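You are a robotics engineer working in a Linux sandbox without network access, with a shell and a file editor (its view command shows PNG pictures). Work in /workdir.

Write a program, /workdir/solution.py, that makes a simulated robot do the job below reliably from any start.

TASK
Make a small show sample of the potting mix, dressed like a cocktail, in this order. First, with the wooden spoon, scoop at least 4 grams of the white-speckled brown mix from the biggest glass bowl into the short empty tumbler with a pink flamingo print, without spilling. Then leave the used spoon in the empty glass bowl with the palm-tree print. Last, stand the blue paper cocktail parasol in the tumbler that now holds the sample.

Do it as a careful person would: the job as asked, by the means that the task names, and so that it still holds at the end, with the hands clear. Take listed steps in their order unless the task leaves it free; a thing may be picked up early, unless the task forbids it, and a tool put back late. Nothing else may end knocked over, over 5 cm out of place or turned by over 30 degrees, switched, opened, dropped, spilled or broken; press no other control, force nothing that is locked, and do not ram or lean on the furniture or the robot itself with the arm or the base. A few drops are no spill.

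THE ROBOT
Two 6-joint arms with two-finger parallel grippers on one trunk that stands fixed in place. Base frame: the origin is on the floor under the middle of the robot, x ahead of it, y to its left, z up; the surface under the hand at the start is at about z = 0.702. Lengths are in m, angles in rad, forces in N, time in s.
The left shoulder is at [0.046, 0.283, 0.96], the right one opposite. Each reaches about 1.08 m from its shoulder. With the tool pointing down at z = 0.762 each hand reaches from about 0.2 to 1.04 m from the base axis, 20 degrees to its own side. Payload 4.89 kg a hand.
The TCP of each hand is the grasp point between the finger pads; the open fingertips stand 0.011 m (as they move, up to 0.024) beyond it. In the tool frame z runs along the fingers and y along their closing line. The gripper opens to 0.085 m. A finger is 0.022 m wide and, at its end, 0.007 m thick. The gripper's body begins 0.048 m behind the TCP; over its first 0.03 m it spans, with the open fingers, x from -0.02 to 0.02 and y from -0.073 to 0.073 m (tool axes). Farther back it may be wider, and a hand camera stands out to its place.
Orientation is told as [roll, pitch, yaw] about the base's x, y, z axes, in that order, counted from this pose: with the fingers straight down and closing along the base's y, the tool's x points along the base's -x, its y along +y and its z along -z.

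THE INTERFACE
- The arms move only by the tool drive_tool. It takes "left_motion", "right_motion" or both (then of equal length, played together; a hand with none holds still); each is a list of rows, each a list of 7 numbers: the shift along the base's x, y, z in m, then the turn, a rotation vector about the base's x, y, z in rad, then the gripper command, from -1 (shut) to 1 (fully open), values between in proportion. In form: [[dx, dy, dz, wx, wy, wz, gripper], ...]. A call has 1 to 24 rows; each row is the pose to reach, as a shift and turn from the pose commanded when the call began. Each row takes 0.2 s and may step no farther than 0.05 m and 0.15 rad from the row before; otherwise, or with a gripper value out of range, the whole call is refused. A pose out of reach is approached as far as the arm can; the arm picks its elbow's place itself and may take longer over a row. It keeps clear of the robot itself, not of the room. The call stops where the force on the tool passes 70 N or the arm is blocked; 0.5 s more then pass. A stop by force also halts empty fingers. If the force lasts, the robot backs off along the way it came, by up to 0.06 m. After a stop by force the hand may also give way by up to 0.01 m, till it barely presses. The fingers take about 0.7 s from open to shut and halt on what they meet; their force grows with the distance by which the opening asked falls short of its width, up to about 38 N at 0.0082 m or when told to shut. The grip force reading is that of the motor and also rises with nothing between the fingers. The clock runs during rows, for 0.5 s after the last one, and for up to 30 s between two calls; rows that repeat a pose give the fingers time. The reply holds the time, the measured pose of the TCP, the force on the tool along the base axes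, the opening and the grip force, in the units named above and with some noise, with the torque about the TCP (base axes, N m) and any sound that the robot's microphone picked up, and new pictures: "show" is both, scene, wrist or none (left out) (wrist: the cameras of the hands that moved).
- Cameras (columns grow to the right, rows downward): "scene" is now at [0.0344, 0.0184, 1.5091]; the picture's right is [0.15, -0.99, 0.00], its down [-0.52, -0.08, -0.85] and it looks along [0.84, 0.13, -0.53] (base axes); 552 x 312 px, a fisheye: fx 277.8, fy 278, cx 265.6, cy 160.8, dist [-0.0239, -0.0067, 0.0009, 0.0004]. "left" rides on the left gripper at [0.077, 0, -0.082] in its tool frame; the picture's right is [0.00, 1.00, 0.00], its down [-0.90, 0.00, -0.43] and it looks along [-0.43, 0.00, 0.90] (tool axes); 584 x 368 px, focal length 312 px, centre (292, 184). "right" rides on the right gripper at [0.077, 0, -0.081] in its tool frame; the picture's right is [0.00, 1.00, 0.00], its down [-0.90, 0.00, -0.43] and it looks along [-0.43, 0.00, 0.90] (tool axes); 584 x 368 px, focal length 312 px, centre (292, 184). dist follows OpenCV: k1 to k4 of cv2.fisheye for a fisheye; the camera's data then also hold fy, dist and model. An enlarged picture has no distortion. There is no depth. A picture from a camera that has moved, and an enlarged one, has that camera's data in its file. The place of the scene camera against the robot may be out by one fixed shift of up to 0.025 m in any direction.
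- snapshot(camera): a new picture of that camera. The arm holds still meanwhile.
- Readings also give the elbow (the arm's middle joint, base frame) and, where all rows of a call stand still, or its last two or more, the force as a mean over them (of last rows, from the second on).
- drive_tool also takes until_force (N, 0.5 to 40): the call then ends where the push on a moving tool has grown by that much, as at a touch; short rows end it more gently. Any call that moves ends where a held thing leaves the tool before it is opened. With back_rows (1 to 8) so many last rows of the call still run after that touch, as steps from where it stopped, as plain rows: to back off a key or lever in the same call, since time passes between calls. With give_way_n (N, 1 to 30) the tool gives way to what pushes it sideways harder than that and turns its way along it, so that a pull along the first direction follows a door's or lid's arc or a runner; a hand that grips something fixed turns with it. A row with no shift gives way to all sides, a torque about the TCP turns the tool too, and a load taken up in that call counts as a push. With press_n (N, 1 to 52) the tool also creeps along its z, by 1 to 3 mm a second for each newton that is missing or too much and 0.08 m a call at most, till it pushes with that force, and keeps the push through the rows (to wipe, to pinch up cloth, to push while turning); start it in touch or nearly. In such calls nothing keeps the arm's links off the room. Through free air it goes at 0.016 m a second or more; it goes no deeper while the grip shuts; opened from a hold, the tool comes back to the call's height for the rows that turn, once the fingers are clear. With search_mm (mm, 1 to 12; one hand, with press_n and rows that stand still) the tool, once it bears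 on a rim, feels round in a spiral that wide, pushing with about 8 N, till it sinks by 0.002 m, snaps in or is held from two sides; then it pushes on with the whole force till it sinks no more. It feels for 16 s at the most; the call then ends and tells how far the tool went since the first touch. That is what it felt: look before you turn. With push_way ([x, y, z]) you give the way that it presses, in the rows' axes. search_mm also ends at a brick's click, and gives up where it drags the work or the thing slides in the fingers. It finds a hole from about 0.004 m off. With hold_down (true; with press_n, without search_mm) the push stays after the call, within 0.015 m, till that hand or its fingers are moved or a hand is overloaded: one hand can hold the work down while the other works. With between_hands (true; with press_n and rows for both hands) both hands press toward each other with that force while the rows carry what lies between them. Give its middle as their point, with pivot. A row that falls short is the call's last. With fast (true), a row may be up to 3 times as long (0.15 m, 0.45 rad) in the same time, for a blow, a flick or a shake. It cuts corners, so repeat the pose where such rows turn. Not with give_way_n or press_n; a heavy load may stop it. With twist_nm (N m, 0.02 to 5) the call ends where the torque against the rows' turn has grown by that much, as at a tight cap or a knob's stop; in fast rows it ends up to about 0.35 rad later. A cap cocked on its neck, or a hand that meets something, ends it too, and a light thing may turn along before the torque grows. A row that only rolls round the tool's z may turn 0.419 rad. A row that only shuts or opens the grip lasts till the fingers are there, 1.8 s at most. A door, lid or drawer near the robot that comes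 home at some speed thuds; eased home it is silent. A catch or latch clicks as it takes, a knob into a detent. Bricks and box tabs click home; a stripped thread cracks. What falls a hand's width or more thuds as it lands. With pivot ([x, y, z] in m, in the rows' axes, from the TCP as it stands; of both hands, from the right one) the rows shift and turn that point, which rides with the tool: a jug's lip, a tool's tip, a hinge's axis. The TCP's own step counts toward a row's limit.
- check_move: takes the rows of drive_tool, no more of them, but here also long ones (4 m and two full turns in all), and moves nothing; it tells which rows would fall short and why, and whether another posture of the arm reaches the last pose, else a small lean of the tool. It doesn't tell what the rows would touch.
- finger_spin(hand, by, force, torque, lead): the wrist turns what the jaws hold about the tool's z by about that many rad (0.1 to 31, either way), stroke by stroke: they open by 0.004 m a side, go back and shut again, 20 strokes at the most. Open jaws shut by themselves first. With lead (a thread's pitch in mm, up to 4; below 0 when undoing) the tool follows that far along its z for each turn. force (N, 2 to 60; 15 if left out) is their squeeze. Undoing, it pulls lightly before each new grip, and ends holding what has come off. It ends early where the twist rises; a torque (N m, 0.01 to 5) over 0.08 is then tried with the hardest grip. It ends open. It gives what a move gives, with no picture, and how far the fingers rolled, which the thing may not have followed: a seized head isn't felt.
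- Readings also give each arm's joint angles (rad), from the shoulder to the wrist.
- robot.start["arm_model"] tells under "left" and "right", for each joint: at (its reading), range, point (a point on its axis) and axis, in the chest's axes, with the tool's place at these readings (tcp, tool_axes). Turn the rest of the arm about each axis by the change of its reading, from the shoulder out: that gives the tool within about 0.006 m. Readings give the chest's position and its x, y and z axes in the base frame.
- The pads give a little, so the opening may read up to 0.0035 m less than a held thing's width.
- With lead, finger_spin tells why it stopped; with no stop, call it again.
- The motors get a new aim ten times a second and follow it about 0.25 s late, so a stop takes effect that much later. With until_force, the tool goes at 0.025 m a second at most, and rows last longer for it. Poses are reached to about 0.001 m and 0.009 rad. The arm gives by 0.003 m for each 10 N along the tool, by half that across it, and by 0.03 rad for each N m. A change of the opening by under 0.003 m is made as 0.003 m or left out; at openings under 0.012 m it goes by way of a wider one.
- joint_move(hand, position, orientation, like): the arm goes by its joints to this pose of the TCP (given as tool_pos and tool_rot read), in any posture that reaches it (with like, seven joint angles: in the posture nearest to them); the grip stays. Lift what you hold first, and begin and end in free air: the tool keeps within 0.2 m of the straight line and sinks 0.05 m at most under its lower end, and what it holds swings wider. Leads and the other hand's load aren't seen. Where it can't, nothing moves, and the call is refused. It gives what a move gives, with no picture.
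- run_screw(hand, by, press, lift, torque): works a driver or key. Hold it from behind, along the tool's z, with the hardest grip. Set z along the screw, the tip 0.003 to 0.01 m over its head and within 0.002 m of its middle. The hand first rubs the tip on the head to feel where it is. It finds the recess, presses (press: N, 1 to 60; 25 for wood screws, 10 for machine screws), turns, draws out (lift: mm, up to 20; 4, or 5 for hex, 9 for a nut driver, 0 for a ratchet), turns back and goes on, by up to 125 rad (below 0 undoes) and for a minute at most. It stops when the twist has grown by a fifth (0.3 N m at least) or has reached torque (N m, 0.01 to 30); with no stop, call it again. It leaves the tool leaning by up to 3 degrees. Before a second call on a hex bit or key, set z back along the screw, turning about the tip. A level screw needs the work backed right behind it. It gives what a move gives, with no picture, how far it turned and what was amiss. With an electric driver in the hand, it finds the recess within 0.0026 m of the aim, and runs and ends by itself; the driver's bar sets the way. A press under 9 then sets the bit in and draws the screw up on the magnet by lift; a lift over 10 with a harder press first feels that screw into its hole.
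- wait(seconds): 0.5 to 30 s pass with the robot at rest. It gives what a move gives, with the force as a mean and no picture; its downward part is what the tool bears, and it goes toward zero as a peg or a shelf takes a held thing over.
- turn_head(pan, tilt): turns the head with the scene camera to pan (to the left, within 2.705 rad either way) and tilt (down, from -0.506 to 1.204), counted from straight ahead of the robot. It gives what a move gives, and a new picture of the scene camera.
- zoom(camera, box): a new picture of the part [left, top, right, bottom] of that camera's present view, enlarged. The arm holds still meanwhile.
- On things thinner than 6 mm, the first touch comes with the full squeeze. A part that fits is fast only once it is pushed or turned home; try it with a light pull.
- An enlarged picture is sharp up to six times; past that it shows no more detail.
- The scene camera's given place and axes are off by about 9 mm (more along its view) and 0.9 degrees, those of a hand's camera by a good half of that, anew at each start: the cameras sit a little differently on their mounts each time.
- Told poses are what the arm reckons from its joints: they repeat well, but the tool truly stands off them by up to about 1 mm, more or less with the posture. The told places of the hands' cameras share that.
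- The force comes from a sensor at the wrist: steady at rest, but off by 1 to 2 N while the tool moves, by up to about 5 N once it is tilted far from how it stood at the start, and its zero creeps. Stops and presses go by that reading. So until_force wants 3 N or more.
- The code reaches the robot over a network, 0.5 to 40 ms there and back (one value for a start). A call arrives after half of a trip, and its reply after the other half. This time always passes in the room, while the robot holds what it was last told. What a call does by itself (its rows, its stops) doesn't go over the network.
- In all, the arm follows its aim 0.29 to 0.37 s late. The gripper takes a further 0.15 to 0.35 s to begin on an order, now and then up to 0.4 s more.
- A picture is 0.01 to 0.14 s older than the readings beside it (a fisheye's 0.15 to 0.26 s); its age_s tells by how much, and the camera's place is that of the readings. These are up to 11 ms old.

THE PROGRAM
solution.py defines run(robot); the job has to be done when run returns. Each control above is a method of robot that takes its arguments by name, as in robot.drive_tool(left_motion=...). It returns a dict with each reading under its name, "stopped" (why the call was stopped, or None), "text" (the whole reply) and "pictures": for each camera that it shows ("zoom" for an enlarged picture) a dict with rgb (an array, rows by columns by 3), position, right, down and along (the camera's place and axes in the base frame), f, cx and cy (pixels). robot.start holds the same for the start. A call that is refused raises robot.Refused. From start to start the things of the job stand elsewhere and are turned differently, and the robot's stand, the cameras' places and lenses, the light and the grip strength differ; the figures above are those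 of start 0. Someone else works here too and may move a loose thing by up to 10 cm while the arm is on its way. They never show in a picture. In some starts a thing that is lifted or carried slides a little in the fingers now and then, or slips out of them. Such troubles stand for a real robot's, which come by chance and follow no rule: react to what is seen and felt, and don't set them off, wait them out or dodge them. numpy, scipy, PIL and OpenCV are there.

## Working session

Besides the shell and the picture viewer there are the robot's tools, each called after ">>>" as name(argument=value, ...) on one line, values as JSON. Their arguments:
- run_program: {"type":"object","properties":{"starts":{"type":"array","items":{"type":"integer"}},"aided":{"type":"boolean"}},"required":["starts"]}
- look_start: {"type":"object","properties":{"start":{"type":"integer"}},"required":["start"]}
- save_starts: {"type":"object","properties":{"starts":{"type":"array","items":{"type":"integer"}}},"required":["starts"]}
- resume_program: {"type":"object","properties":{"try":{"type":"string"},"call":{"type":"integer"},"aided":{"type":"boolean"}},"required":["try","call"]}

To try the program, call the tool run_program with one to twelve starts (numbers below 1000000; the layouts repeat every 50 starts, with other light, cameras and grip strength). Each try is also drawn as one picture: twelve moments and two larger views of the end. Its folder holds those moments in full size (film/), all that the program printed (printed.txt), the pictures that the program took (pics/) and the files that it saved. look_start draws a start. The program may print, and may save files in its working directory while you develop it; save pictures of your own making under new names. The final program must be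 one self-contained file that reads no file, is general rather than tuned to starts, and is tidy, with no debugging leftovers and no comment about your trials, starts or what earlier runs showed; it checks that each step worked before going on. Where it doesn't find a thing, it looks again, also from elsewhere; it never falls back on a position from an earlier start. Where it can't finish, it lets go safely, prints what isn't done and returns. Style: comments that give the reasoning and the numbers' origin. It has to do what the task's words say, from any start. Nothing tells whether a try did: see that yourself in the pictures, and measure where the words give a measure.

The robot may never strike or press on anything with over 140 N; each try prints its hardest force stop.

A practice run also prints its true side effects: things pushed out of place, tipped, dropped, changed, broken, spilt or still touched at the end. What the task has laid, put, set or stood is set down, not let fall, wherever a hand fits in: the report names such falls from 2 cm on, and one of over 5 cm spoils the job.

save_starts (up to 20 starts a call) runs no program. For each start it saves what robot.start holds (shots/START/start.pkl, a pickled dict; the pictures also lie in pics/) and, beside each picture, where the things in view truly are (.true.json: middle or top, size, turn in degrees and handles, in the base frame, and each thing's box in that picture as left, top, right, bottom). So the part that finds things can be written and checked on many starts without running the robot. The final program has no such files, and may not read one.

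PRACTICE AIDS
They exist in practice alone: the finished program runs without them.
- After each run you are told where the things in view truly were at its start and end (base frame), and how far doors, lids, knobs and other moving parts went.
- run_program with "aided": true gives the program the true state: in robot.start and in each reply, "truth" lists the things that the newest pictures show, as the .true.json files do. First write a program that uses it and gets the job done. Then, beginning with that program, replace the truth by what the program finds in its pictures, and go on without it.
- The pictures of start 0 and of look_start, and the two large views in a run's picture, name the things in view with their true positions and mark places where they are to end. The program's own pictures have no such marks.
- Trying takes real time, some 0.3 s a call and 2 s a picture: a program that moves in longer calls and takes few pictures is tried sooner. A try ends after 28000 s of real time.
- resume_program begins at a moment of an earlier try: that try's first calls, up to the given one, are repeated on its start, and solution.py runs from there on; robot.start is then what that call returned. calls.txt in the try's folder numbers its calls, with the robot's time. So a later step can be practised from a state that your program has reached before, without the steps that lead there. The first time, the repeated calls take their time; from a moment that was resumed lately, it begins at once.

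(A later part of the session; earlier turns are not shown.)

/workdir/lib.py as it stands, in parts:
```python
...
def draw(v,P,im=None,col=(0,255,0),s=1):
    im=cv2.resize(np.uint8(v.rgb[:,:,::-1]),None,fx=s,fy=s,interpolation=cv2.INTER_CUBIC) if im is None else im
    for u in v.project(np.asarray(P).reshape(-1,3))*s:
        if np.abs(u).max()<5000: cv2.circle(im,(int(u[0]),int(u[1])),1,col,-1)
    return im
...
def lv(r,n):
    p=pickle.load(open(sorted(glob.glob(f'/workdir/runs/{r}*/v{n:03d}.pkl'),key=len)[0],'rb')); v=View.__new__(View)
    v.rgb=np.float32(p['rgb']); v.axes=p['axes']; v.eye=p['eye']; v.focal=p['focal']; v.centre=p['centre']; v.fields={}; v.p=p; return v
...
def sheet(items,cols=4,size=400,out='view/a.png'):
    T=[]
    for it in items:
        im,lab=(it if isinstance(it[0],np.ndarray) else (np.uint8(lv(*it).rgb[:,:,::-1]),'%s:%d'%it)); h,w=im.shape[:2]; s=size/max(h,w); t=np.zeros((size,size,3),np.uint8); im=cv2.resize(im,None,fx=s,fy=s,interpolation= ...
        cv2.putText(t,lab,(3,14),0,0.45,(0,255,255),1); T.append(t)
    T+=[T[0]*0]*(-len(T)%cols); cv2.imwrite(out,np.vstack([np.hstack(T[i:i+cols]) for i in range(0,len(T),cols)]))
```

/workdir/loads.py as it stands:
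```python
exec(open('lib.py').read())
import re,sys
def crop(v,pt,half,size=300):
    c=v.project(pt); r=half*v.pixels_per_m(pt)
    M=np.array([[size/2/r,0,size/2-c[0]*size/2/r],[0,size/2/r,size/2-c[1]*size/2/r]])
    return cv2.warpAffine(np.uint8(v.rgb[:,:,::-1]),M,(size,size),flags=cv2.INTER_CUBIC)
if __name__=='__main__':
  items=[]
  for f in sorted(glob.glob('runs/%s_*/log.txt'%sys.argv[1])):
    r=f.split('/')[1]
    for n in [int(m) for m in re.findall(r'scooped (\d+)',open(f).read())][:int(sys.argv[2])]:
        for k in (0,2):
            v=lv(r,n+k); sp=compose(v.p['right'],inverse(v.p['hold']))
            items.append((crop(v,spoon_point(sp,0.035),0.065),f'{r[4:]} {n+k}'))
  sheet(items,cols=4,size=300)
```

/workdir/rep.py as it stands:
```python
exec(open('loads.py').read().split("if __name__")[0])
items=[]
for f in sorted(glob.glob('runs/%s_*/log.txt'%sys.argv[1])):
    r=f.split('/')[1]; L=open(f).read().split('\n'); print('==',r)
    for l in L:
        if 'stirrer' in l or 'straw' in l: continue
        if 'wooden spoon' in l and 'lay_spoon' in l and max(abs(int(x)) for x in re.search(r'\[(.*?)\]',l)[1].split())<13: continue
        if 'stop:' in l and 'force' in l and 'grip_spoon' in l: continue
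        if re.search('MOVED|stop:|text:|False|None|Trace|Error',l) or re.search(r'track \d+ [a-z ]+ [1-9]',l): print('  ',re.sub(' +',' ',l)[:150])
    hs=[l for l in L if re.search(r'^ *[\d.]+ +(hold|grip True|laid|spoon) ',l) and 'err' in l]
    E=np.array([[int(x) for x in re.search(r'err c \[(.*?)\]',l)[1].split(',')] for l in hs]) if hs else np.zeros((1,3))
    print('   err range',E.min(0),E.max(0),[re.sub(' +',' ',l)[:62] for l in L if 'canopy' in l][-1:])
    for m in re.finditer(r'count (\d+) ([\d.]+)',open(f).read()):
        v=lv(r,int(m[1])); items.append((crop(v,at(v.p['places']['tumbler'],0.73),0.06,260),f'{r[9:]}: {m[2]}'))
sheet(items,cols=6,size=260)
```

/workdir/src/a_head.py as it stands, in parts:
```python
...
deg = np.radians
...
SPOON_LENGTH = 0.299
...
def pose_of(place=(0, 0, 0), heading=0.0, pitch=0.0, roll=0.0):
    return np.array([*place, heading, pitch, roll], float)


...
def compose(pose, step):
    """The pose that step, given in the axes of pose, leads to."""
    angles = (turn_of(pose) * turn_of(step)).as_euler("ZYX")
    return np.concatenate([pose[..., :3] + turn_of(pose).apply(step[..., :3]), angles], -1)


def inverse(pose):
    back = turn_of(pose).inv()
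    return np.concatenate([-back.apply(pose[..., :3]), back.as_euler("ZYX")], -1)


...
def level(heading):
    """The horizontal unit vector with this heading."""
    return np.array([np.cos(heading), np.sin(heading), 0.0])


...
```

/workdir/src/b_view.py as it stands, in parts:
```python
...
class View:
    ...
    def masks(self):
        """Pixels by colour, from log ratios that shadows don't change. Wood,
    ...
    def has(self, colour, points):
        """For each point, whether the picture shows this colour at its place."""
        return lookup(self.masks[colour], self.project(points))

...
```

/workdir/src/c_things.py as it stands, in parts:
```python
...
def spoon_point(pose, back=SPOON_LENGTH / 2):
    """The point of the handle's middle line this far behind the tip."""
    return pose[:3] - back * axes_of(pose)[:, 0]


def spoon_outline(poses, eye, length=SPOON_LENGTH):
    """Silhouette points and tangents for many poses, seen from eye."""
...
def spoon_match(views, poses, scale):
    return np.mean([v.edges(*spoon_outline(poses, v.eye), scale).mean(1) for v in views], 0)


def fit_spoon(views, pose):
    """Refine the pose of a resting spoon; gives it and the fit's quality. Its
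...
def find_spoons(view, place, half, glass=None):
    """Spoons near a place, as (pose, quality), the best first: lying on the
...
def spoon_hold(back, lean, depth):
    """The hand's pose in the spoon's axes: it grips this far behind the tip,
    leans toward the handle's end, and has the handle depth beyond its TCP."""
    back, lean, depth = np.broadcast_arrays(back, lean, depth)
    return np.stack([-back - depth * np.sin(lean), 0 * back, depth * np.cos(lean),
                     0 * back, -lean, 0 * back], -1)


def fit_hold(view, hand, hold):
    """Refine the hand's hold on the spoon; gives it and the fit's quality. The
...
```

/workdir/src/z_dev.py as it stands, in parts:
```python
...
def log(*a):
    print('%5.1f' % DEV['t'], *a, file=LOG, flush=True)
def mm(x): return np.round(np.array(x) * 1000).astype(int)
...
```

>>> run_program(starts=[169,200,205,207,208,211,214,217,222,224,226,228], aided=true)

```text
start 169: the program ran to its end; ended at 244 s after 312 calls; force stops 0; side effects: none; picture: runs/073_start169/film.png
truly, at the start (base frame, m): wooden spoon middle [0.495, -0.165, 0.71], turned 88.0 degrees; big palm-print bowl middle [0.85, -0.106, 0.758], turned -90.0 degrees; flamingo tumbler middle [0.308, -0.058, 0.745], turned -37.0 degrees; medium palm-print bowl middle [0.625, -0.175, 0.742], turned -85.0 degrees; paper cocktail parasol middle [0.871, 0.119, 0.83], turned -85.0 degrees; small flamingo bowl middle [0.66, 0.195, 0.738], turned -35.0 degrees; plain glass tumbler middle [0.565, 0.325, 0.745], turned -20.0 degrees; flour scoop middle [0.515, 0.13, 0.723], turned -86.0 degrees; palm-print tumbler middle [0.69, 0.335, 0.745], turned 0.0 degrees; small palm-print bowl middle [0.675, 0.025, 0.738], turned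 -70.0 degrees; potted tradescantia middle [0.859, 0.259, 0.863], turned -90.0 degrees; tall flamingo glass middle [0.879, 0.12, 0.782], turned -90.0 degrees; small nursery pot middle [0.545, -0.42, 0.744], turned -90.0 degrees; potted climbing plant middle [0.74, -0.37, 0.815], turned -90.0 degrees
truly, at the end (base frame, m): wooden spoon middle [0.55, -0.197, 0.789], turned 15.0 degrees; big palm-print bowl middle [0.85, -0.106, 0.758], turned -90.0 degrees; flamingo tumbler middle [0.308, -0.058, 0.745], turned -37.0 degrees; medium palm-print bowl middle [0.625, -0.175, 0.742], turned -85.0 degrees; paper cocktail parasol middle [0.289, -0.071, 0.759], turned -82.0 degrees; small nursery pot middle [0.545, -0.42, 0.744], turned -90.0 degrees; plain glass tumbler middle [0.565, 0.325, 0.745], turned -20.0 degrees
truly, parts that move: left table drawer slides from 0 (shut) to 300 (open) mm: 0 at the start, 0 to 0 on the way, 0 at the end; right table drawer slides from 0 (shut) to 300 (open) mm: 0 at the start, 0 to 0 on the way, 0 at the end; pull-out reading board slides from 0 (shut) to 150 (open) mm: 150 at the start, 150 to 150 on the way, 150 at the end
count 15.1
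Done.

start 200: the program ran to its end; ended at 382 s after 499 calls; force stops 0; side effects: none; picture: runs/073_start200/film.png
truly, at the start (base frame, m): wooden spoon middle [0.545, -0.165, 0.71], turned 88.0 degrees; big palm-print bowl middle [0.9, -0.106, 0.758], turned -90.0 degrees; flamingo tumbler middle [0.387, -0.022, 0.745], turned 75.0 degrees; medium palm-print bowl middle [0.675, -0.175, 0.742], turned -85.0 degrees; paper cocktail parasol middle [0.921, 0.119, 0.83], turned -85.0 degrees; potted climbing plant middle [0.79, -0.37, 0.815], turned -90.0 degrees; small nursery pot middle [0.595, -0.42, 0.744], turned -90.0 degrees; flour scoop middle [0.565, 0.13, 0.723], turned -86.0 degrees; small flamingo bowl middle [0.71, 0.195, 0.738], turned -35.0 degrees; plain glass tumbler middle [0.615, 0.325, 0.745], turned -20.0 degrees; small palm-print bowl middle [0.725, 0.025, 0.738], turned -70.0 degrees; flamingo tumbler middle [0.979, -0.26, 0.745], turned -90.0 degrees; kitchen scale middle [0.635, -0.625, 0.711], turned -90.0 degrees; palm-print tumbler middle [0.74, 0.335, 0.745], turned 0.0 degrees
truly, at the end (base frame, m): wooden spoon middle [0.511, -0.266, 0.765], turned 8.0 degrees; big palm-print bowl middle [0.9, -0.106, 0.758], turned -90.0 degrees; flamingo tumbler middle [0.387, -0.022, 0.745], turned 75.0 degrees; medium palm-print bowl middle [0.649, -0.239, 0.742], turned -85.0 degrees; paper cocktail parasol middle [0.921, 0.119, 0.83], turned -85.0 degrees; small nursery pot middle [0.595, -0.42, 0.744], turned -90.0 degrees
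truly, parts that move: left table drawer slides from 0 (shut) to 300 (open) mm: 0 at the start, 0 to 0 on the way, 0 at the end; right table drawer slides from 0 (shut) to 300 (open) mm: 0 at the start, 0 to 0 on the way, 0 at the end; kitchen scale tare button slides from 0 (shut) to 2 (open) mm: -0 at the start, -0 to -0 on the way, -0 at the end
count 13.3
Stopped: the spoon is nowhere to be seen. Not done: leave the spoon in the empty bowl; stand the parasol in the tumbler

start 205: the program ran to its end; ended at 366 s after 527 calls; force stops 0; side effects: none; picture: runs/073_start205/film.png
truly, at the start (base frame, m): wooden spoon middle [0.545, -0.115, 0.71], turned 88.0 degrees; big palm-print bowl middle [0.9, -0.056, 0.758], turned -90.0 degrees; flamingo tumbler middle [0.413, -0.037, 0.745], turned -17.0 degrees; medium palm-print bowl middle [0.675, -0.125, 0.742], turned -85.0 degrees; paper cocktail parasol middle [0.921, 0.169, 0.83], turned -85.0 degrees; flour scoop middle [0.565, 0.18, 0.723], turned -86.0 degrees; small flamingo bowl middle [0.71, 0.245, 0.738], turned -35.0 degrees; plain glass tumbler middle [0.615, 0.375, 0.745], turned -20.0 degrees; small palm-print bowl middle [0.725, 0.075, 0.738], turned -70.0 degrees; small nursery pot middle [0.595, -0.37, 0.744], turned -90.0 degrees; potted climbing plant middle [0.79, -0.32, 0.815], turned -90.0 degrees; palm-print tumbler middle [0.74, 0.385, 0.745], turned 0.0 degrees; potted tradescantia middle [0.909, 0.308, 0.863], turned -90.0 degrees; tall flamingo glass middle [0.929, 0.17, 0.782], turned -90.0 degrees
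truly, at the end (base frame, m): wooden spoon middle [0.603, -0.153, 0.789], turned 19.0 degrees; big palm-print bowl middle [0.9, -0.056, 0.758], turned -90.0 degrees; flamingo tumbler middle [0.413, -0.037, 0.745], turned -17.0 degrees; medium palm-print bowl middle [0.675, -0.125, 0.742], turned -85.0 degrees; paper cocktail parasol middle [0.392, -0.05, 0.76], turned -178.0 degrees; small nursery pot middle [0.595, -0.37, 0.744], turned -90.0 degrees; plain glass tumbler middle [0.615, 0.375, 0.745], turned -20.0 degrees
truly, parts that move: kitchen scale tare button slides from 0 (shut) to 2 (open) mm: -0 at the start, -0 to -0 on the way, -0 at the end; left table drawer slides from 0 (shut) to 300 (open) mm: 0 at the start, 0 to 0 on the way, 0 at the end; right table drawer slides from 0 (shut) to 300 (open) mm: 0 at the start, 0 to 0 on the way, 0 at the end; pull-out reading board slides from 0 (shut) to 150 (open) mm: 150 at the start, 150 to 150 on the way, 150 at the end
count 19.4
Done.

start 207: the program ran to its end; ended at 278 s after 353 calls; force stops 0; side effects: none; picture: runs/073_start207/film.png
truly, at the start (base frame, m): wooden spoon middle [0.569, -0.176, 0.71], turned -88.0 degrees; big palm-print bowl middle [0.95, -0.105, 0.758], turned -90.0 degrees; flamingo tumbler middle [0.384, -0.041, 0.745], turned -170.0 degrees; medium palm-print bowl middle [0.725, -0.175, 0.742], turned -85.0 degrees; paper cocktail parasol middle [0.971, 0.12, 0.83], turned -85.0 degrees; flour scoop middle [0.615, 0.13, 0.723], turned -86.0 degrees; small flamingo bowl middle [0.76, 0.195, 0.738], turned -35.0 degrees; plain glass tumbler middle [0.665, 0.325, 0.745], turned -20.0 degrees; small palm-print bowl middle [0.775,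 0.025, 0.738], turned -70.0 degrees; small nursery pot middle [0.645, -0.42, 0.744], turned -90.0 degrees; left table drawer middle [0.505, 0.007, 0.597], slid to 0.0 (shut 0.0, open 0.3); palm-print tumbler middle [0.79, 0.335, 0.745], turned 0.0 degrees; potted climbing plant middle [0.84, -0.37, 0.815], turned -90.0 degrees
truly, at the end (base frame, m): wooden spoon middle [0.649, -0.195, 0.789], turned 14.0 degrees; big palm-print bowl middle [0.95, -0.105, 0.758], turned -90.0 degrees; flamingo tumbler middle [0.384, -0.041, 0.745], turned -170.0 degrees; medium palm-print bowl middle [0.725, -0.175, 0.742], turned -85.0 degrees; paper cocktail parasol middle [0.362, -0.056, 0.76], turned -83.0 degrees
truly, parts that move: left table drawer slides from 0 (shut) to 300 (open) mm: 0 at the start, 0 to 0 on the way, 0 at the end; pull-out reading board slides from 0 (shut) to 150 (open) mm: 150 at the start, 150 to 150 on the way, 150 at the end
count 15.8
Done.

start 208: the program ran to its end; ended at 220 s after 332 calls; force stops 0; side effects: none; picture: runs/073_start208/film.png
truly, at the start (base frame, m): wooden spoon middle [0.505, -0.204, 0.71], turned -83.0 degrees; big palm-print bowl middle [0.9, -0.106, 0.758], turned -90.0 degrees; flamingo tumbler middle [0.387, -0.084, 0.745], turned 21.0 degrees; medium palm-print bowl middle [0.675, -0.175, 0.742], turned -85.0 degrees; paper cocktail parasol middle [0.921, 0.119, 0.83], turned -85.0 degrees; potted climbing plant middle [0.79, -0.37, 0.815], turned -90.0 degrees; small nursery pot middle [0.595, -0.42, 0.744], turned -90.0 degrees; flour scoop middle [0.565, 0.13, 0.723], turned -86.0 degrees; small flamingo bowl middle [0.71, 0.195, 0.738], turned -35.0 degrees; plain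 glass tumbler middle [0.615, 0.325, 0.745], turned -20.0 degrees; small palm-print bowl middle [0.725, 0.025, 0.738], turned -70.0 degrees; kitchen scale middle [0.635, -0.625, 0.711], turned -90.0 degrees; flamingo tumbler middle [0.979, -0.26, 0.745], turned -90.0 degrees; palm-print tumbler middle [0.74, 0.335, 0.745], turned 0.0 degrees
truly, at the end (base frame, m): wooden spoon middle [0.456, -0.229, 0.71], turned -81.0 degrees; big palm-print bowl middle [0.9, -0.106, 0.758], turned -90.0 degrees; flamingo tumbler middle [0.387, -0.084, 0.745], turned 21.0 degrees; medium palm-print bowl middle [0.675, -0.175, 0.742], turned -85.0 degrees; paper cocktail parasol middle [0.921, 0.119, 0.83], turned -85.0 degrees; small nursery pot middle [0.595, -0.42, 0.744], turned -90.0 degrees
truly, parts that move: left table drawer slides from 0 (shut) to 300 (open) mm: 0 at the start, 0 to 0 on the way, 0 at the end; kitchen scale tare button slides from 0 (shut) to 2 (open) mm: -0 at the start, -0 to -0 on the way, -0 at the end
Stopped: the spoon is nowhere to be seen. Not done: scoop the sample into the tumbler; leave the spoon in the empty bowl; stand the parasol in the tumbler

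start 211: the program ran to its end; ended at 364 s after 455 calls; force stops 0; side effects: none; picture: runs/073_start211/film.png
truly, at the start (base frame, m): wooden spoon middle [0.495, -0.115, 0.71], turned 88.0 degrees; big palm-print bowl middle [0.85, -0.056, 0.758], turned -90.0 degrees; flamingo tumbler middle [0.284, 0.03, 0.745], turned -90.0 degrees; medium palm-print bowl middle [0.625, -0.125, 0.742], turned -85.0 degrees; paper cocktail parasol middle [0.871, 0.169, 0.83], turned -85.0 degrees; potted climbing plant middle [0.74, -0.32, 0.815], turned -90.0 degrees; small nursery pot middle [0.545, -0.37, 0.744], turned -90.0 degrees; kitchen scale middle [0.585, -0.575, 0.711], turned -90.0 degrees; flour scoop middle [0.515, 0.18, 0.723], turned -86.0 degrees; small flamingo bowl middle [0.66, 0.245, 0.738], turned -35.0 degrees; small palm-print bowl middle [0.675, 0.075, 0.738], turned -70.0 degrees; plain glass tumbler middle [0.565, 0.375, 0.745], turned -20.0 degrees; flamingo tumbler middle [0.929, -0.21, 0.745], turned -90.0 degrees; sponge middle [0.775, -0.66, 0.718]; palm-print tumbler middle [0.69, 0.385, 0.745], turned 0.0 degrees; flamingo stirrer middle [0.888, 0.179, 0.808], turned -89.0 degrees
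truly, at the end (base frame, m): wooden spoon middle [0.553, -0.153, 0.788], turned 20.0 degrees; big palm-print bowl middle [0.85, -0.056, 0.758], turned -90.0 degrees; flamingo tumbler middle [0.284, 0.03, 0.745], turned -90.0 degrees; medium palm-print bowl middle [0.625, -0.125, 0.742], turned -85.0 degrees; paper cocktail parasol middle [0.263, 0.017, 0.76], turned -81.0 degrees; small nursery pot middle [0.545, -0.37, 0.744], turned -90.0 degrees; plain glass tumbler middle [0.565, 0.375, 0.745], turned -20.0 degrees; kitchen scale tare button middle [0.499, -0.63, 0.721], slid to -0.0 (shut 0.0, open 0.002)
truly, parts that move: kitchen scale tare button slides from 0 (shut) to 2 (open) mm: -0 at the start, -0 to -0 on the way, -0 at the end; left table drawer slides from 0 (shut) to 300 (open) mm: 0 at the start, 0 to 0 on the way, 0 at the end; pull-out reading board slides from 0 (shut) to 150 (open) mm: 150 at the start, 150 to 150 on the way, 150 at the end
count 0.0
count 0.0
count 13.8
Done.

start 214: the program ran to its end; ended at 346 s after 397 calls; force stops 0; side effects: none; picture: runs/073_start214/film.png
truly, at the start (base frame, m): wooden spoon middle [0.545, -0.165, 0.71], turned 88.0 degrees; big palm-print bowl middle [0.9, -0.106, 0.758], turned -90.0 degrees; flamingo tumbler middle [0.406, -0.078, 0.745], turned -76.0 degrees; medium palm-print bowl middle [0.675, -0.175, 0.742], turned -85.0 degrees; paper cocktail parasol middle [0.921, 0.119, 0.83], turned -85.0 degrees; potted climbing plant middle [0.79, -0.37, 0.815], turned -90.0 degrees; small nursery pot middle [0.595, -0.42, 0.744], turned -90.0 degrees; flour scoop middle [0.565, 0.13, 0.723], turned -86.0 degrees; small flamingo bowl middle [0.71, 0.195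, 0.738], turned -35.0 degrees; plain glass tumbler middle [0.615, 0.325, 0.745], turned -20.0 degrees; flamingo tumbler middle [0.979, -0.26, 0.745], turned -90.0 degrees; small palm-print bowl middle [0.725, 0.025, 0.738], turned -70.0 degrees; palm-print tumbler middle [0.74, 0.335, 0.745], turned 0.0 degrees; kitchen scale middle [0.635, -0.625, 0.711], turned -90.0 degrees
truly, at the end (base frame, m): wooden spoon middle [0.6, -0.198, 0.789], turned 14.0 degrees; big palm-print bowl middle [0.9, -0.106, 0.758], turned -90.0 degrees; flamingo tumbler middle [0.406, -0.078, 0.745], turned -76.0 degrees; medium palm-print bowl middle [0.675, -0.175, 0.742], turned -85.0 degrees; paper cocktail parasol middle [0.384, -0.091, 0.76], turned -86.0 degrees; small nursery pot middle [0.595, -0.42, 0.744], turned -90.0 degrees
truly, parts that move: left table drawer slides from 0 (shut) to 300 (open) mm: 0 at the start, 0 to 0 on the way, 0 at the end; pull-out reading board slides from 0 (shut) to 150 (open) mm: 150 at the start, 150 to 150 on the way, 150 at the end
count 11.7
count 16.2
Done.

start 217: the program ran to its end; ended at 439 s after 516 calls; force stops 0; side effects: none; picture: runs/073_start217/film.png
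truly, at the start (base frame, m): wooden spoon middle [0.545, -0.165, 0.71], turned 88.0 degrees; big palm-print bowl middle [0.9, -0.106, 0.758], turned -90.0 degrees; flamingo tumbler middle [0.442, -0.047, 0.745], turned -22.0 degrees; medium palm-print bowl middle [0.675, -0.175, 0.742], turned -85.0 degrees; paper cocktail parasol middle [0.921, 0.119, 0.83], turned -85.0 degrees; potted climbing plant middle [0.79, -0.37, 0.815], turned -90.0 degrees; small nursery pot middle [0.595, -0.42, 0.744], turned -90.0 degrees; plain glass tumbler middle [0.615, 0.325, 0.745], turned -20.0 degrees; flour scoop middle [0.565, 0.13, 0.723], turned -86.0 degrees; small flamingo bowl middle [0.71, 0.195, 0.738], turned -35.0 degrees; palm-print tumbler middle [0.74, 0.335, 0.745], turned 0.0 degrees; small palm-print bowl middle [0.725, 0.025, 0.738], turned -70.0 degrees; flamingo tumbler middle [0.979, -0.26, 0.745], turned -90.0 degrees; kitchen scale middle [0.635, -0.625, 0.711], turned -90.0 degrees
truly, at the end (base frame, m): wooden spoon middle [0.6, -0.197, 0.789], turned 15.0 degrees; big palm-print bowl middle [0.9, -0.106, 0.758], turned -90.0 degrees; flamingo tumbler middle [0.442, -0.047, 0.745], turned -22.0 degrees; medium palm-print bowl middle [0.675, -0.175, 0.742], turned -85.0 degrees; paper cocktail parasol middle [0.422, -0.061, 0.76], turned -83.0 degrees; small nursery pot middle [0.595, -0.42, 0.744], turned -90.0 degrees
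truly, parts that move: left table drawer slides from 0 (shut) to 300 (open) mm: 0 at the start, 0 to 0 on the way, 0 at the end; pull-out reading board slides from 0 (shut) to 150 (open) mm: 150 at the start, 150 to 150 on the way, 150 at the end
count 0.0
count 0.0
count 9.3
count 14.3
Done.

start 222: the program ran to its end; ended at 274 s after 366 calls; force stops 0; side effects: none; picture: runs/073_start222/film.png
truly, at the start (base frame, m): wooden spoon middle [0.595, -0.115, 0.71], turned 88.0 degrees; big palm-print bowl middle [0.95, -0.056, 0.758], turned -90.0 degrees; flamingo tumbler middle [0.37, -0.001, 0.745], turned -80.0 degrees; medium palm-print bowl middle [0.725, -0.125, 0.742], turned -85.0 degrees; paper cocktail parasol middle [0.971, 0.169, 0.83], turned -85.0 degrees; potted climbing plant middle [0.84, -0.32, 0.815], turned -90.0 degrees; small nursery pot middle [0.645, -0.37, 0.744], turned -90.0 degrees; flour scoop middle [0.615, 0.18, 0.723], turned -86.0 degrees; small flamingo bowl middle [0.76, 0.245, 0.738], turned -35.0 degrees; plain glass tumbler middle [0.665, 0.375, 0.745], turned -20.0 degrees; kitchen scale middle [0.685, -0.575, 0.711], turned -90.0 degrees; small palm-print bowl middle [0.775, 0.075, 0.738], turned -70.0 degrees; palm-print tumbler middle [0.79, 0.385, 0.745], turned 0.0 degrees; kitchen scale tare button middle [0.599, -0.63, 0.721], slid to -0.0 (shut 0.0, open 0.002); flamingo tumbler middle [1.029, -0.21, 0.745], turned -90.0 degrees; potted tradescantia middle [0.959, 0.308, 0.863], turned -90.0 degrees
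truly, at the end (base frame, m): wooden spoon middle [0.651, -0.151, 0.789], turned 17.0 degrees; big palm-print bowl middle [0.95, -0.056, 0.758], turned -90.0 degrees; flamingo tumbler middle [0.37, -0.001, 0.745], turned -80.0 degrees; medium palm-print bowl middle [0.725, -0.125, 0.742], turned -85.0 degrees; paper cocktail parasol middle [0.395, 0.01, 0.761], turned -81.0 degrees
truly, parts that move: kitchen scale tare button slides from 0 (shut) to 2 (open) mm: -0 at the start, -0 to -0 on the way, -0 at the end; left table drawer slides from 0 (shut) to 300 (open) mm: 0 at the start, 0 to 0 on the way, 0 at the end; right table drawer slides from 0 (shut) to 300 (open) mm: 0 at the start, 0 to 0 on the way, 0 at the end; pull-out reading board slides from 0 (shut) to 150 (open) mm: 150 at the start, 150 to 150 on the way, 150 at the end
count 14.0
Done.

start 224: the program ran to its end; ended at 380 s after 511 calls; force stops 0; side effects: none; picture: runs/073_start224/film.png
truly, at the start (base frame, m): wooden spoon middle [0.495, -0.165, 0.71], turned 88.0 degrees; big palm-print bowl middle [0.85, -0.106, 0.758], turned -90.0 degrees; flamingo tumbler middle [0.331, -0.001, 0.745], turned 174.0 degrees; medium palm-print bowl middle [0.625, -0.175, 0.742], turned -85.0 degrees; paper cocktail parasol middle [0.871, 0.119, 0.83], turned -85.0 degrees; potted climbing plant middle [0.74, -0.37, 0.815], turned -90.0 degrees; small nursery pot middle [0.545, -0.42, 0.744], turned -90.0 degrees; flour scoop middle [0.515, 0.13, 0.723], turned -86.0 degrees; small flamingo bowl middle [0.66, 0.195, 0.738], turned -35.0 degrees; plain glass tumbler middle [0.565, 0.325, 0.745], turned -20.0 degrees; small palm-print bowl middle [0.675, 0.025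, 0.738], turned -70.0 degrees; palm-print tumbler middle [0.69, 0.335, 0.745], turned 0.0 degrees; spotted paper straw middle [0.892, 0.115, 0.825], turned -88.0 degrees
truly, at the end (base frame, m): wooden spoon middle [0.512, -0.237, 0.788], turned 12.0 degrees; big palm-print bowl middle [0.85, -0.106, 0.758], turned -90.0 degrees; flamingo tumbler middle [0.332, -0.001, 0.745], turned 175.0 degrees; medium palm-print bowl middle [0.587, -0.22, 0.742], turned -87.0 degrees; paper cocktail parasol middle [0.31, -0.014, 0.76], turned -78.0 degrees; small nursery pot middle [0.545, -0.42, 0.744], turned -90.0 degrees; plain glass tumbler middle [0.565, 0.325, 0.745], turned -20.0 degrees
truly, parts that move: left table drawer slides from 0 (shut) to 300 (open) mm: 0 at the start, 0 to 0 on the way, 0 at the end; right table drawer slides from 0 (shut) to 300 (open) mm: 0 at the start, 0 to 0 on the way, 0 at the end; kitchen scale tare button slides from 0 (shut) to 2 (open) mm: -0 at the start, -0 to -0 on the way, -0 at the end; pull-out reading board slides from 0 (shut) to 150 (open) mm: 150 at the start, 150 to 150 on the way, 150 at the end
count 13.6
Done.

start 226: the program ran to its end; ended at 244 s after 311 calls; force stops 0; side effects: none; picture: runs/073_start226/film.png
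truly, at the start (base frame, m): wooden spoon middle [0.427, -0.085, 0.71], turned -70.0 degrees; big palm-print bowl middle [0.85, -0.006, 0.758], turned -90.0 degrees; flamingo tumbler middle [0.263, 0.011, 0.745], turned -56.0 degrees; medium palm-print bowl middle [0.625, -0.075, 0.742], turned -85.0 degrees; paper cocktail parasol middle [0.871, 0.219, 0.83], turned -85.0 degrees; flour scoop middle [0.515, 0.23, 0.723], turned -86.0 degrees; small palm-print bowl middle [0.675, 0.125, 0.738], turned -70.0 degrees; small flamingo bowl middle [0.66, 0.295, 0.738], turned -35.0 degrees; potted climbing plant middle [0.74, -0.27, 0.815], turned -90.0 degrees; small nursery pot middle [0.545, -0.32, 0.744], turned -90.0 degrees; plain glass tumbler middle [0.565, 0.425, 0.745], turned -20.0 degrees; palm-print tumbler middle [0.69, 0.435, 0.745], turned 0.0 degrees; tall flamingo glass middle [0.879, 0.22, 0.782], turned -90.0 degrees; left table drawer middle [0.405, 0.107, 0.597], slid to 0.0 (shut 0.0, open 0.3); potted tradescantia middle [0.859, 0.359, 0.863], turned -90.0 degrees
truly, at the end (base frame, m): wooden spoon middle [0.554, -0.107, 0.789], turned 25.0 degrees; big palm-print bowl middle [0.85, -0.006, 0.758], turned -90.0 degrees; flamingo tumbler middle [0.263, 0.011, 0.745], turned -56.0 degrees; medium palm-print bowl middle [0.625, -0.075, 0.742], turned -85.0 degrees; paper cocktail parasol middle [0.245, -0.007, 0.76], turned -84.0 degrees; plain glass tumbler middle [0.565, 0.425, 0.745], turned -20.0 degrees; small nursery pot middle [0.545, -0.32, 0.744], turned -90.0 degrees; kitchen scale tare button middle [0.499, -0.58, 0.721], slid to -0.0 (shut 0.0, open 0.002)
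truly, parts that move: left table drawer slides from 0 (shut) to 300 (open) mm: 0 at the start, 0 to 0 on the way, 0 at the end; kitchen scale tare button slides from 0 (shut) to 2 (open) mm: -0 at the start, -0 to -0 on the way, -0 at the end; pull-out reading board slides from 0 (shut) to 150 (open) mm: 150 at the start, 150 to 150 on the way, 150 at the end
count 13.6
Done.

start 228: the program ran to its end; ended at 350 s after 434 calls; force stops 0; side effects: none; picture: runs/073_start228/film.png
truly, at the start (base frame, m): wooden spoon middle [0.545, -0.115, 0.71], turned 88.0 degrees; big palm-print bowl middle [0.9, -0.056, 0.758], turned -90.0 degrees; flamingo tumbler middle [0.321, -0.037, 0.745], turned 145.0 degrees; medium palm-print bowl middle [0.675, -0.125, 0.742], turned -85.0 degrees; paper cocktail parasol middle [0.921, 0.169, 0.83], turned -85.0 degrees; potted climbing plant middle [0.79, -0.32, 0.815], turned -90.0 degrees; flour scoop middle [0.565, 0.18, 0.723], turned -86.0 degrees; small nursery pot middle [0.595, -0.37, 0.744], turned -90.0 degrees; small flamingo bowl middle [0.71, 0.245, 0.738], turned -35.0 degrees; small palm-print bowl middle [0.725, 0.075, 0.738], turned -70.0 degrees; plain glass tumbler middle [0.615, 0.375, 0.745], turned -20.0 degrees
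truly, at the end (base frame, m): wooden spoon middle [0.601, -0.149, 0.789], turned 19.0 degrees; big palm-print bowl middle [0.9, -0.056, 0.758], turned -90.0 degrees; flamingo tumbler middle [0.321, -0.037, 0.745], turned 145.0 degrees; medium palm-print bowl middle [0.675, -0.125, 0.742], turned -85.0 degrees; paper cocktail parasol middle [0.298, -0.048, 0.76], turned -84.0 degrees; small nursery pot middle [0.595, -0.37, 0.744], turned -90.0 degrees; plain glass tumbler middle [0.615, 0.375, 0.745], turned -20.0 degrees
truly, parts that move: kitchen scale tare button slides from 0 (shut) to 2 (open) mm: -0 at the start, -0 to -0 on the way, -0 at the end; left table drawer slides from 0 (shut) to 300 (open) mm: 0 at the start, 0 to 0 on the way, 0 at the end; right table drawer slides from 0 (shut) to 300 (open) mm: 0 at the start, 0 to 0 on the way, 0 at the end; pull-out reading board slides from 0 (shut) to 150 (open) mm: 150 at the start, 150 to 150 on the way, 150 at the end
count 11.1
count 16.9
Done.
```

```bash
cd /workdir && python3 rep.py 073 | cut -c1-140 | grep -v "track.*None\|err range\|easiest\|the force" | head -90; for s in 200 208; do echo == $s; grep -v "track\|still" runs/073_start$s/log.txt | sed 's/  */ /g' | cut -c1-130 | tail -16; done
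```

```text
== 073_start169
== 073_start200
    45.8 * MOVED medium palm-print bowl [-26 -64 0] tilt 0 fill_tumbler>take_spoon_to_work>carry_spoon>grip_spoon>close_in
    45.8 track 12 empty bowl 56 q 0.44 [ 5 13]
    45.8 still 12 False
    46.9 grip False [-250 18] 0.0 [0 0] -0.0 0.0275
    56.4 track 13 empty bowl 13 q 0.48 [-2 1]
   258.3 * MOVED wooden spoon [-42 -12 -67] tilt 26 leave_spoon>carry_spoon>lay_spoon
== 073_start205
   221.6 stop: stopped in row 11 (left hand): the held stand_parasol>set_parasol>close_in
   221.6 text: heard: thud stand_parasol>set_parasol>close_in
   261.2 * MOVED paper cocktail parasol [-2 -5 -9] tilt 70 stand_parasol>lay_parasol
   287.1 stop: stopped in row 6 (left hand): the held t stand_parasol>take_parasol
   306.4 stop: stopped in row 5 (left hand): the held t stand_parasol>take_parasol
   325.5 stop: stopped in row 6 (left hand): the held t stand_parasol>take_parasol
== 073_start207
    49.6 * MOVED wooden spoon [-49 -34 0] tilt 0 fill_tumbler>take_spoon_to_work>carry_spoon>grip_spoon>close_in
    49.6 still 14 False
    51.5 grip False [-230 18] 0.0 [0 0] -0.0 0.0285
== 073_start208
    48.6 * MOVED wooden spoon [-37 -18 0] tilt 0 fill_tumbler>take_spoon_to_work>carry_spoon>grip_spoon>close_in
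    48.6 * MOVED wooden spoon [-10 -6 0] tilt 0 fill_tumbler>take_spoon_to_work>carry_spoon>grip_spoon>close_in>spoon_lies_still
    49.9 still 14 False
    51.9 grip False [-220 18] 0.0 [0 0] -0.0 0.028
== 073_start211
    59.2 stop: stopped in row 7 (right hand): the held fill_tumbler>take_spoon_to_work>carry_spoon
   103.1 stop: stopped in row 7 (right hand): the held fill_tumbler>take_spoon_to_work>carry_spoon
   137.8 * MOVED wooden spoon [56 39 0] tilt 0 fill_tumbler>take_spoon_to_work>carry_spoon>grip_spoon>close_in
   137.8 still 38 False
   139.7 grip False [-220 18] 0.0 [0 0] -0.0 0.0276
== 073_start214
    89.5 * MOVED wooden spoon [ 2 -4 0] tilt 21 fill_tumbler>take_spoon_to_work>grip_spoon
== 073_start217
    61.7 stop: stopped in row 6 (right hand): the held fill_tumbler>take_spoon_to_work>carry_spoon
   105.7 stop: stopped in row 5 (right hand): the held fill_tumbler>take_spoon_to_work>carry_spoon
== 073_start222
   237.2 * MOVED paper cocktail parasol [ 3 5 -4] tilt 26 stand_parasol>set_parasol
== 073_start224
    44.7 * MOVED medium palm-print bowl [-28 -32 0] tilt 0 fill_tumbler>take_spoon_to_work>carry_spoon>grip_spoon>close_in
    44.7 * MOVED medium palm-print bowl [-2 -3 0] tilt 0 fill_tumbler>take_spoon_to_work>carry_spoon>grip_spoon>close_in>spoon_lies_still
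    44.7 * MOVED medium palm-print bowl [ -9 -10 0] tilt 0 fill_tumbler>take_spoon_to_work>carry_spoon>grip_spoon>close_in
    45.8 track 12 empty bowl 58 q 0.45 [ 2 -1]
    45.8 still 12 False
    47.0 grip False [-250 18] 0.0 [0 0] -0.0 0.0283
   296.4 stop: stopped in row 2 (left hand): the held t stand_parasol>set_parasol
   325.5 stop: stopped in row 6 (left hand): the held t stand_parasol>take_parasol
   342.4 stop: stopped in row 5 (left hand): the held t stand_parasol>take_parasol
== 073_start226
   232.6 * MOVED paper cocktail parasol [ 0 -6 -1] tilt 12 stand_parasol>set_parasol
== 073_start228
   209.8 track 47 tumbler 4 q 0.65 [-3 2]
   312.7 stop: stopped in row 8 (left hand): the held t stand_parasol>take_parasol
   330.9 track 80 tumbler 4 q 0.54 [-3 2]
== 200
175.4 scooped 43
183.6 hold 44 [-137 6] 39.4 q 0.25 err c [-4, 0, -2] h [-4, 0, -2]
184.9 hold 45 [-137 6] 39.4 q 0.30 err c [-4, 0, -2] h [-3, 0, -1]
200.4 poured
210.6 hold 46 [-134 6] 39.1 q 0.28 err c [-2, -1, -2] h [0, -1, -1]
215.7 stop: stopped in row 2 (right hand): the force fill_tumbler>lay_spoon
217.8 * MOVED wooden spoon [ 6 1 -5] tilt 25 fill_tumbler>lay_spoon
219.2 laid big bowl 20.0 err c [5, -2, -6] h [6, -1, -1]
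227.9 count 49 13.3
231.9 spoon 50 [950 -90 745] [16.8 24.5] q 0.52 err c [0, -1, 1] h [1, 0, 2]
243.7 grip True [-220 10] 0.0 [-220 10] 0.0 0.0117 err c [1, -1, 0] h [1, 0, 1]
252.2 hold 58 [-223 9] 24.1 q 0.16 err c [3, -1, -2] h [3, -1, -1]
256.5 stop: stopped in row 1 (right hand): the force leave_spoon>carry_spoon>lay_spoon
258.3 * MOVED wooden spoon [-42 -12 -67] tilt 26 leave_spoon>carry_spoon>lay_spoon
259.8 laid empty bowl 32.0 err c [-6, -5, -109] h [20, -4, -156]
382.4 end; real 341 s
== 208
 8.6 mount left [3 1 2] -0.5
 16.5 mount right [-6 -1 5] 0.1
 30.1 head True [-11 -10 6] ('tumbler', [386, -83], array([-1, 1])) ('empty bowl', [674, -174], array([-1, 1])) ('big bowl', [898,
 36.5 spoon 8 [ 522 -351 708] [-83. 0.] q 0.47 err c [2, 1, 0] h [2, 1, 0]
 48.6 * MOVED wooden spoon [-37 -18 0] tilt 0 fill_tumbler>take_spoon_to_work>carry_spoon>grip_spoon>close_in
 51.9 grip False [-220 18] 0.0 [0 0] -0.0 0.028
219.6 end; real 192 s
```

```bash
cd /workdir && sed 's/  */ /g' runs/073_start200/log.txt | sed -n '/243.7/,$p' | cut -c1-140 | head -20; ls runs/073_start200/v*.pkl | wc -l; ls runs/073_start208/v*.pkl | wc -l; python3 - <<'E'
exec(open('loads.py').read().split("if __name__")[0])
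sheet([('073_start200',n) for n in (58,59,60,61)]+[('073_start208',n) for n in (14,15,16,17)],cols=4,size=390)
E
```

```text
243.7 grip True [-220 10] 0.0 [-220 10] 0.0 0.0117 err c [1, -1, 0] h [1, 0, 1]
252.2 hold 58 [-223 9] 24.1 q 0.16 err c [3, -1, -2] h [3, -1, -1]
252.2 track 58 empty bowl 0.0 q 0.44 [-2 1]
254.6 track 59 empty bowl 0.0 q 0.48 [-2 1]
256.5 stop: stopped in row 1 (right hand): the force leave_spoon>carry_spoon>lay_spoon
258.3 * MOVED wooden spoon [-42 -12 -67] tilt 26 leave_spoon>carry_spoon>lay_spoon
259.8 laid empty bowl 32.0 err c [-6, -5, -109] h [20, -4, -156]
382.4 end; real 341 s
86
56
```

View /workdir/view/a.png

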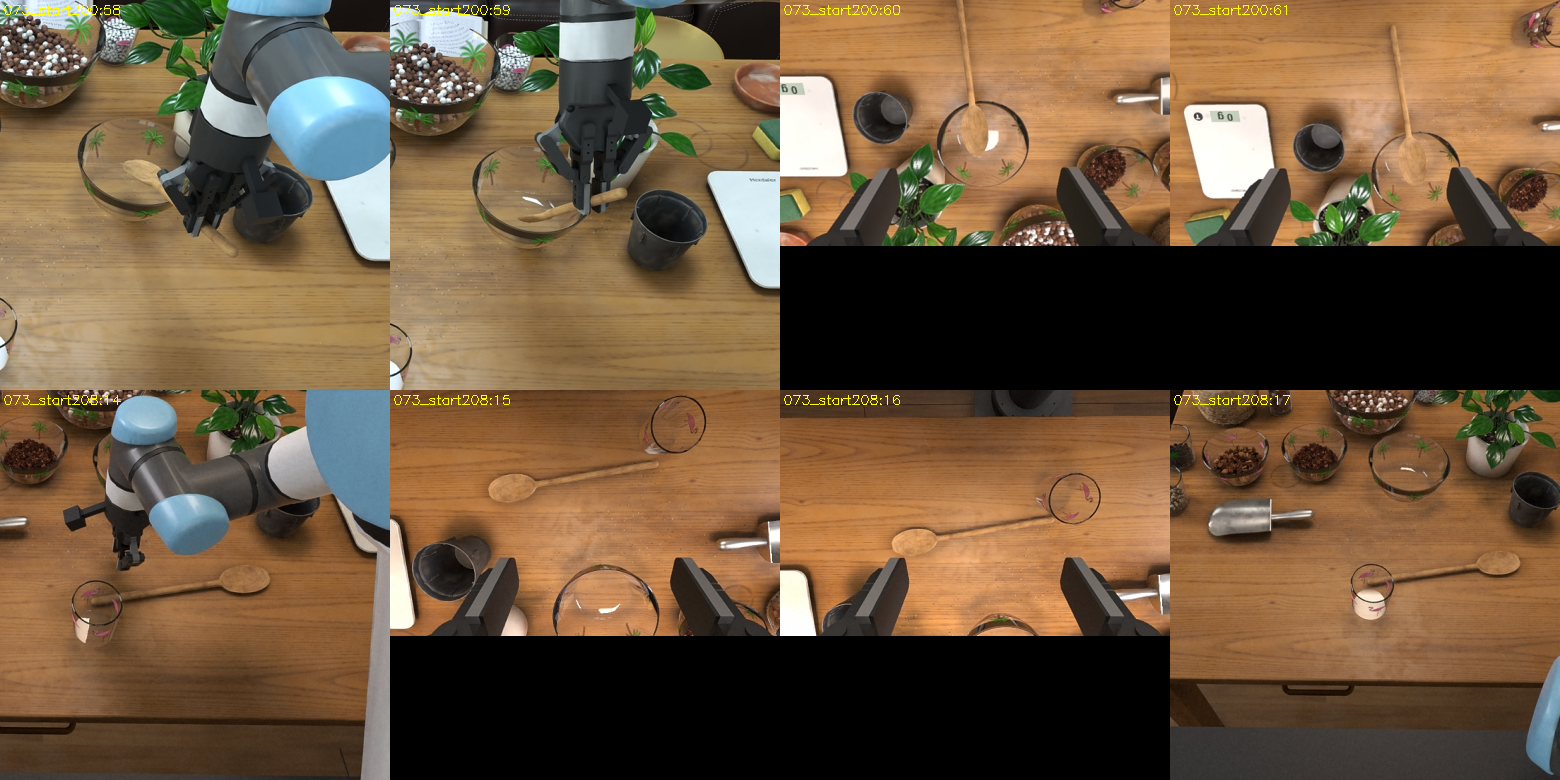

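```bash
cd /workdir && cat > t33.py <<'E'
exec(open('loads.py').read().split("if __name__")[0])
r='073_start208'
for n in range(15,30):
    v=lv(r,n); print(n,v.p['cam'],end='; ')
print()
v,w=lv(r,15),lv(r,16); guess=v.p['spoon']
fits=[fit_spoon([v],guess),*find_spoons(v,guess,0.15,None)]
for p,q in fits[:3]: print(mm(p[:3]),np.degrees(p[3:]),q)
best=max(fits,key=lambda f:f[1])[0]
p,q=fit_spoon([v,w],best); print('two',mm(p[:3]),np.degrees(p[3:]),q, [spoon_match([x],p[None],0.002) for x in (v,w)])
line = spoon_point(p, np.linspace(0.01, SPOON_LENGTH)[:, None]); print([x.has('wood',line).mean() for x in (v,w)])
print([spoon_match([x],best[None],0.002) for x in (v,w)])
ims=[]
for x in (v,w):
    im=draw(x,spoon_outline(p[None],x.eye)[0],s=2); ims.append((im[100:500,200:1000],'')); ims.append((cv2.cvtColor(np.uint8(255*x.masks['wood']),cv2.COLOR_GRAY2BGR),''))
sheet(ims,cols=2,size=700)
im=cv2.imread('view/a.png'); cv2.imwrite('view/a.png',np.vstack([im[:400],im[700:1100]]))
E
python3 t33.py
```

```text
15 right; 16 right; 17 head; 18 head; 19 right; 20 right; 21 right; 22 right; 23 right; 24 right; 25 head; 26 head; 27 right; 28 right; 29 right; 
[ 516.4 -349.3  708. ] [-88.046   0.      0.   ] 0.07044610693853394
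[ 479.3 -374.5  708. ] [-80.896   0.      0.   ] 0.5116751424066658
[ 677.9 -486.7  708. ] [-59.284   0.      0.   ] 0.24560881601154838
two [ 480.1 -377.1  704.7] [-80.781  -8.881   0.   ] 0.0 [array([0.589]), array([0.444])]
[np.float32(1.0), np.float32(1.0)]
[array([0.512]), array([0.432])]
```

View /workdir/view/a.png

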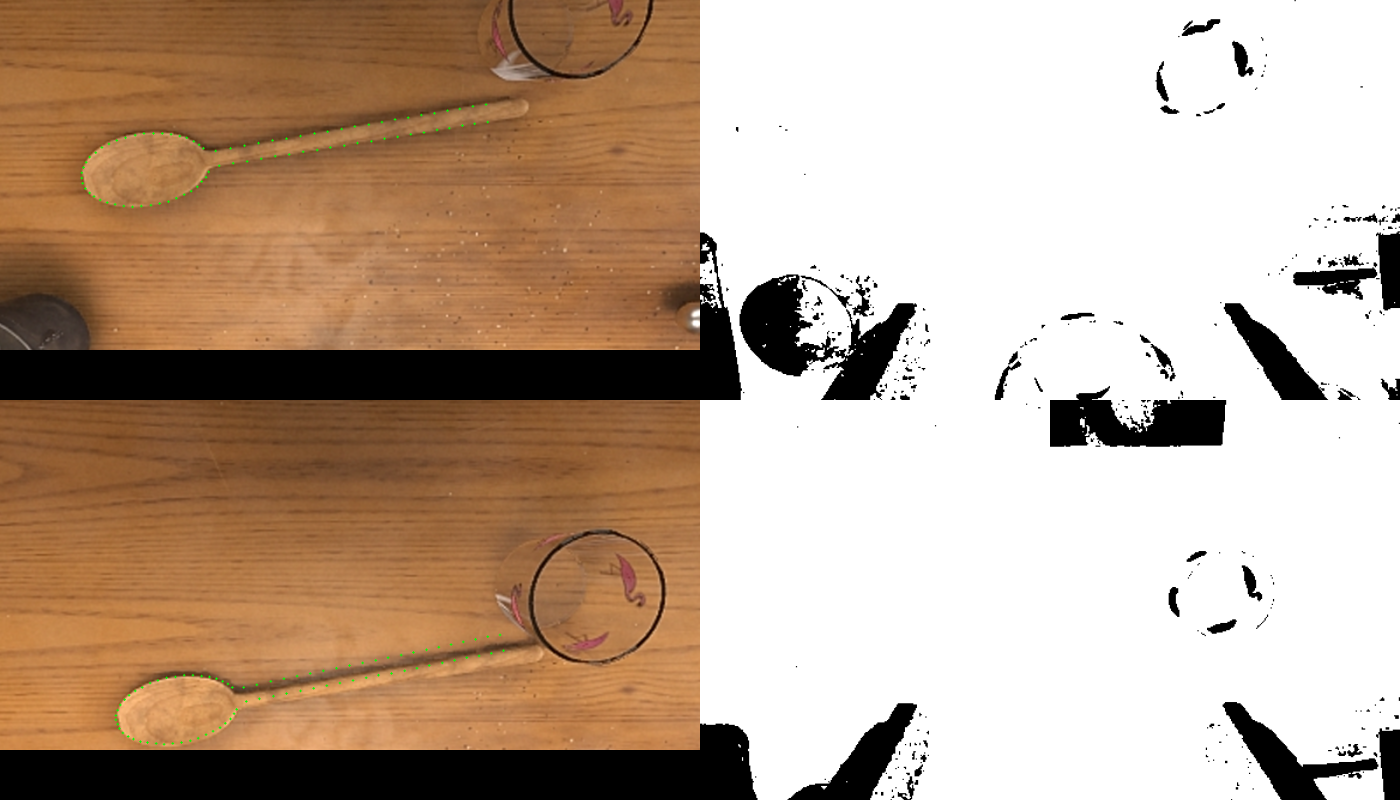

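```bash
cd /workdir && python3 - <<'E'
import glob,re,numpy as np
R=[]
for f in sorted(glob.glob('runs/*/log.txt')):
    r=f.split('/')[1]
    if int(r[:3])<44: continue
    for l in open(f):
        m=re.search(r'hold (\d+) \[ *(-?\d+) +(-?\d+)\] ([-\d.]+) q ([-\d.]+) err c \[(.*?)\] h \[(.*?)\]',l)
        if m: R.append((r,int(m[1]),int(m[2]),float(m[4]),float(m[5]),eval(m[6]),eval(m[7])))
print(len(R),np.percentile([x[4] for x in R],[0,1,5,25,50,100]))
for x in R:
    if x[4]<0.2 or max(map(abs,x[5]+x[6]))>9: print(*x)
E
```

```text
462 [0.16   0.1961 0.23   0.28   0.31   0.48  ]
044_start8 26 -142 35.9 0.2 (-11, 0, -3) (-11, 0, -3)
045_start11 27 -148 34.5 0.16 (-2, 0, 2) (-1, 0, 5)
045_start58 26 -143 29.1 0.22 (-10, -1, 1) (-9, 0, 9)
046_start104 15 -255 14.1 0.19 (0, 0, -2) (0, 0, 0)
072_start157 58 -147 35.7 0.18 (-6, 0, 1) (-5, 0, 3)
073_start200 58 -223 24.1 0.16 (3, -1, -2) (3, -1, -1)
073_start217 53 -145 35.1 0.19 (-3, -1, 3) (-2, 0, 4)
```

```bash
cd /workdir && cat > t34.py <<'E'
exec(open('loads.py').read().split("if __name__")[0])
R=[]
for f in sorted(glob.glob('runs/07[123]*/log.txt')):
    r=f.split('/')[1]
    for l in open(f):
        m=re.search(r'hold (\d+) .* q ([-\d.]+)',l)
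        if m: R.append((r,int(m[1]),float(m[2])))
rng=np.random.default_rng(0)
G=[];P=[]
for k in rng.permutation(len(R))[:70]:
    r,n,q=R[k]; v=lv(r,n); hand,hold=v.p['right'],v.p['hold']
    h,qq=fit_hold(v,hand+pose_of(0.05*level(hand[3]+rng.choice([-1,1])*np.pi/2)),hold); G.append([qq,np.degrees(hold[4]-h[4])])
    # pretend that the spoon has pivoted by 24 degrees: the believed hold leans less
    lean=-hold[4]; back,depth=-hold[0]-hold[2]*np.tan(lean),hold[2]/np.cos(lean)
    h,qq=fit_hold(v,hand,spoon_hold(back,lean-deg(24),depth)); P.append([qq,np.degrees(hold[4]-h[4])])
G=np.array(G);P=np.array(P)
print('garbage',np.percentile(G[:,0],[50,75,90,97,100])); print('pivoted',np.percentile(P[:,0],[0,3,10,25,50]),np.percentile(abs(P[:,1]),[50,90,97,100]))
v=lv('073_start200',58); print(spoon_match([v],compose(v.p['right'],inverse(v.p['hold']))[None],0.002))
E
python3 t34.py
```

```text
garbage [0.052 0.092 0.142 0.21  0.262]
pivoted [0.17  0.203 0.219 0.245 0.268] [ 0.571  3.     6.165 11.427]
[-0.021]
```

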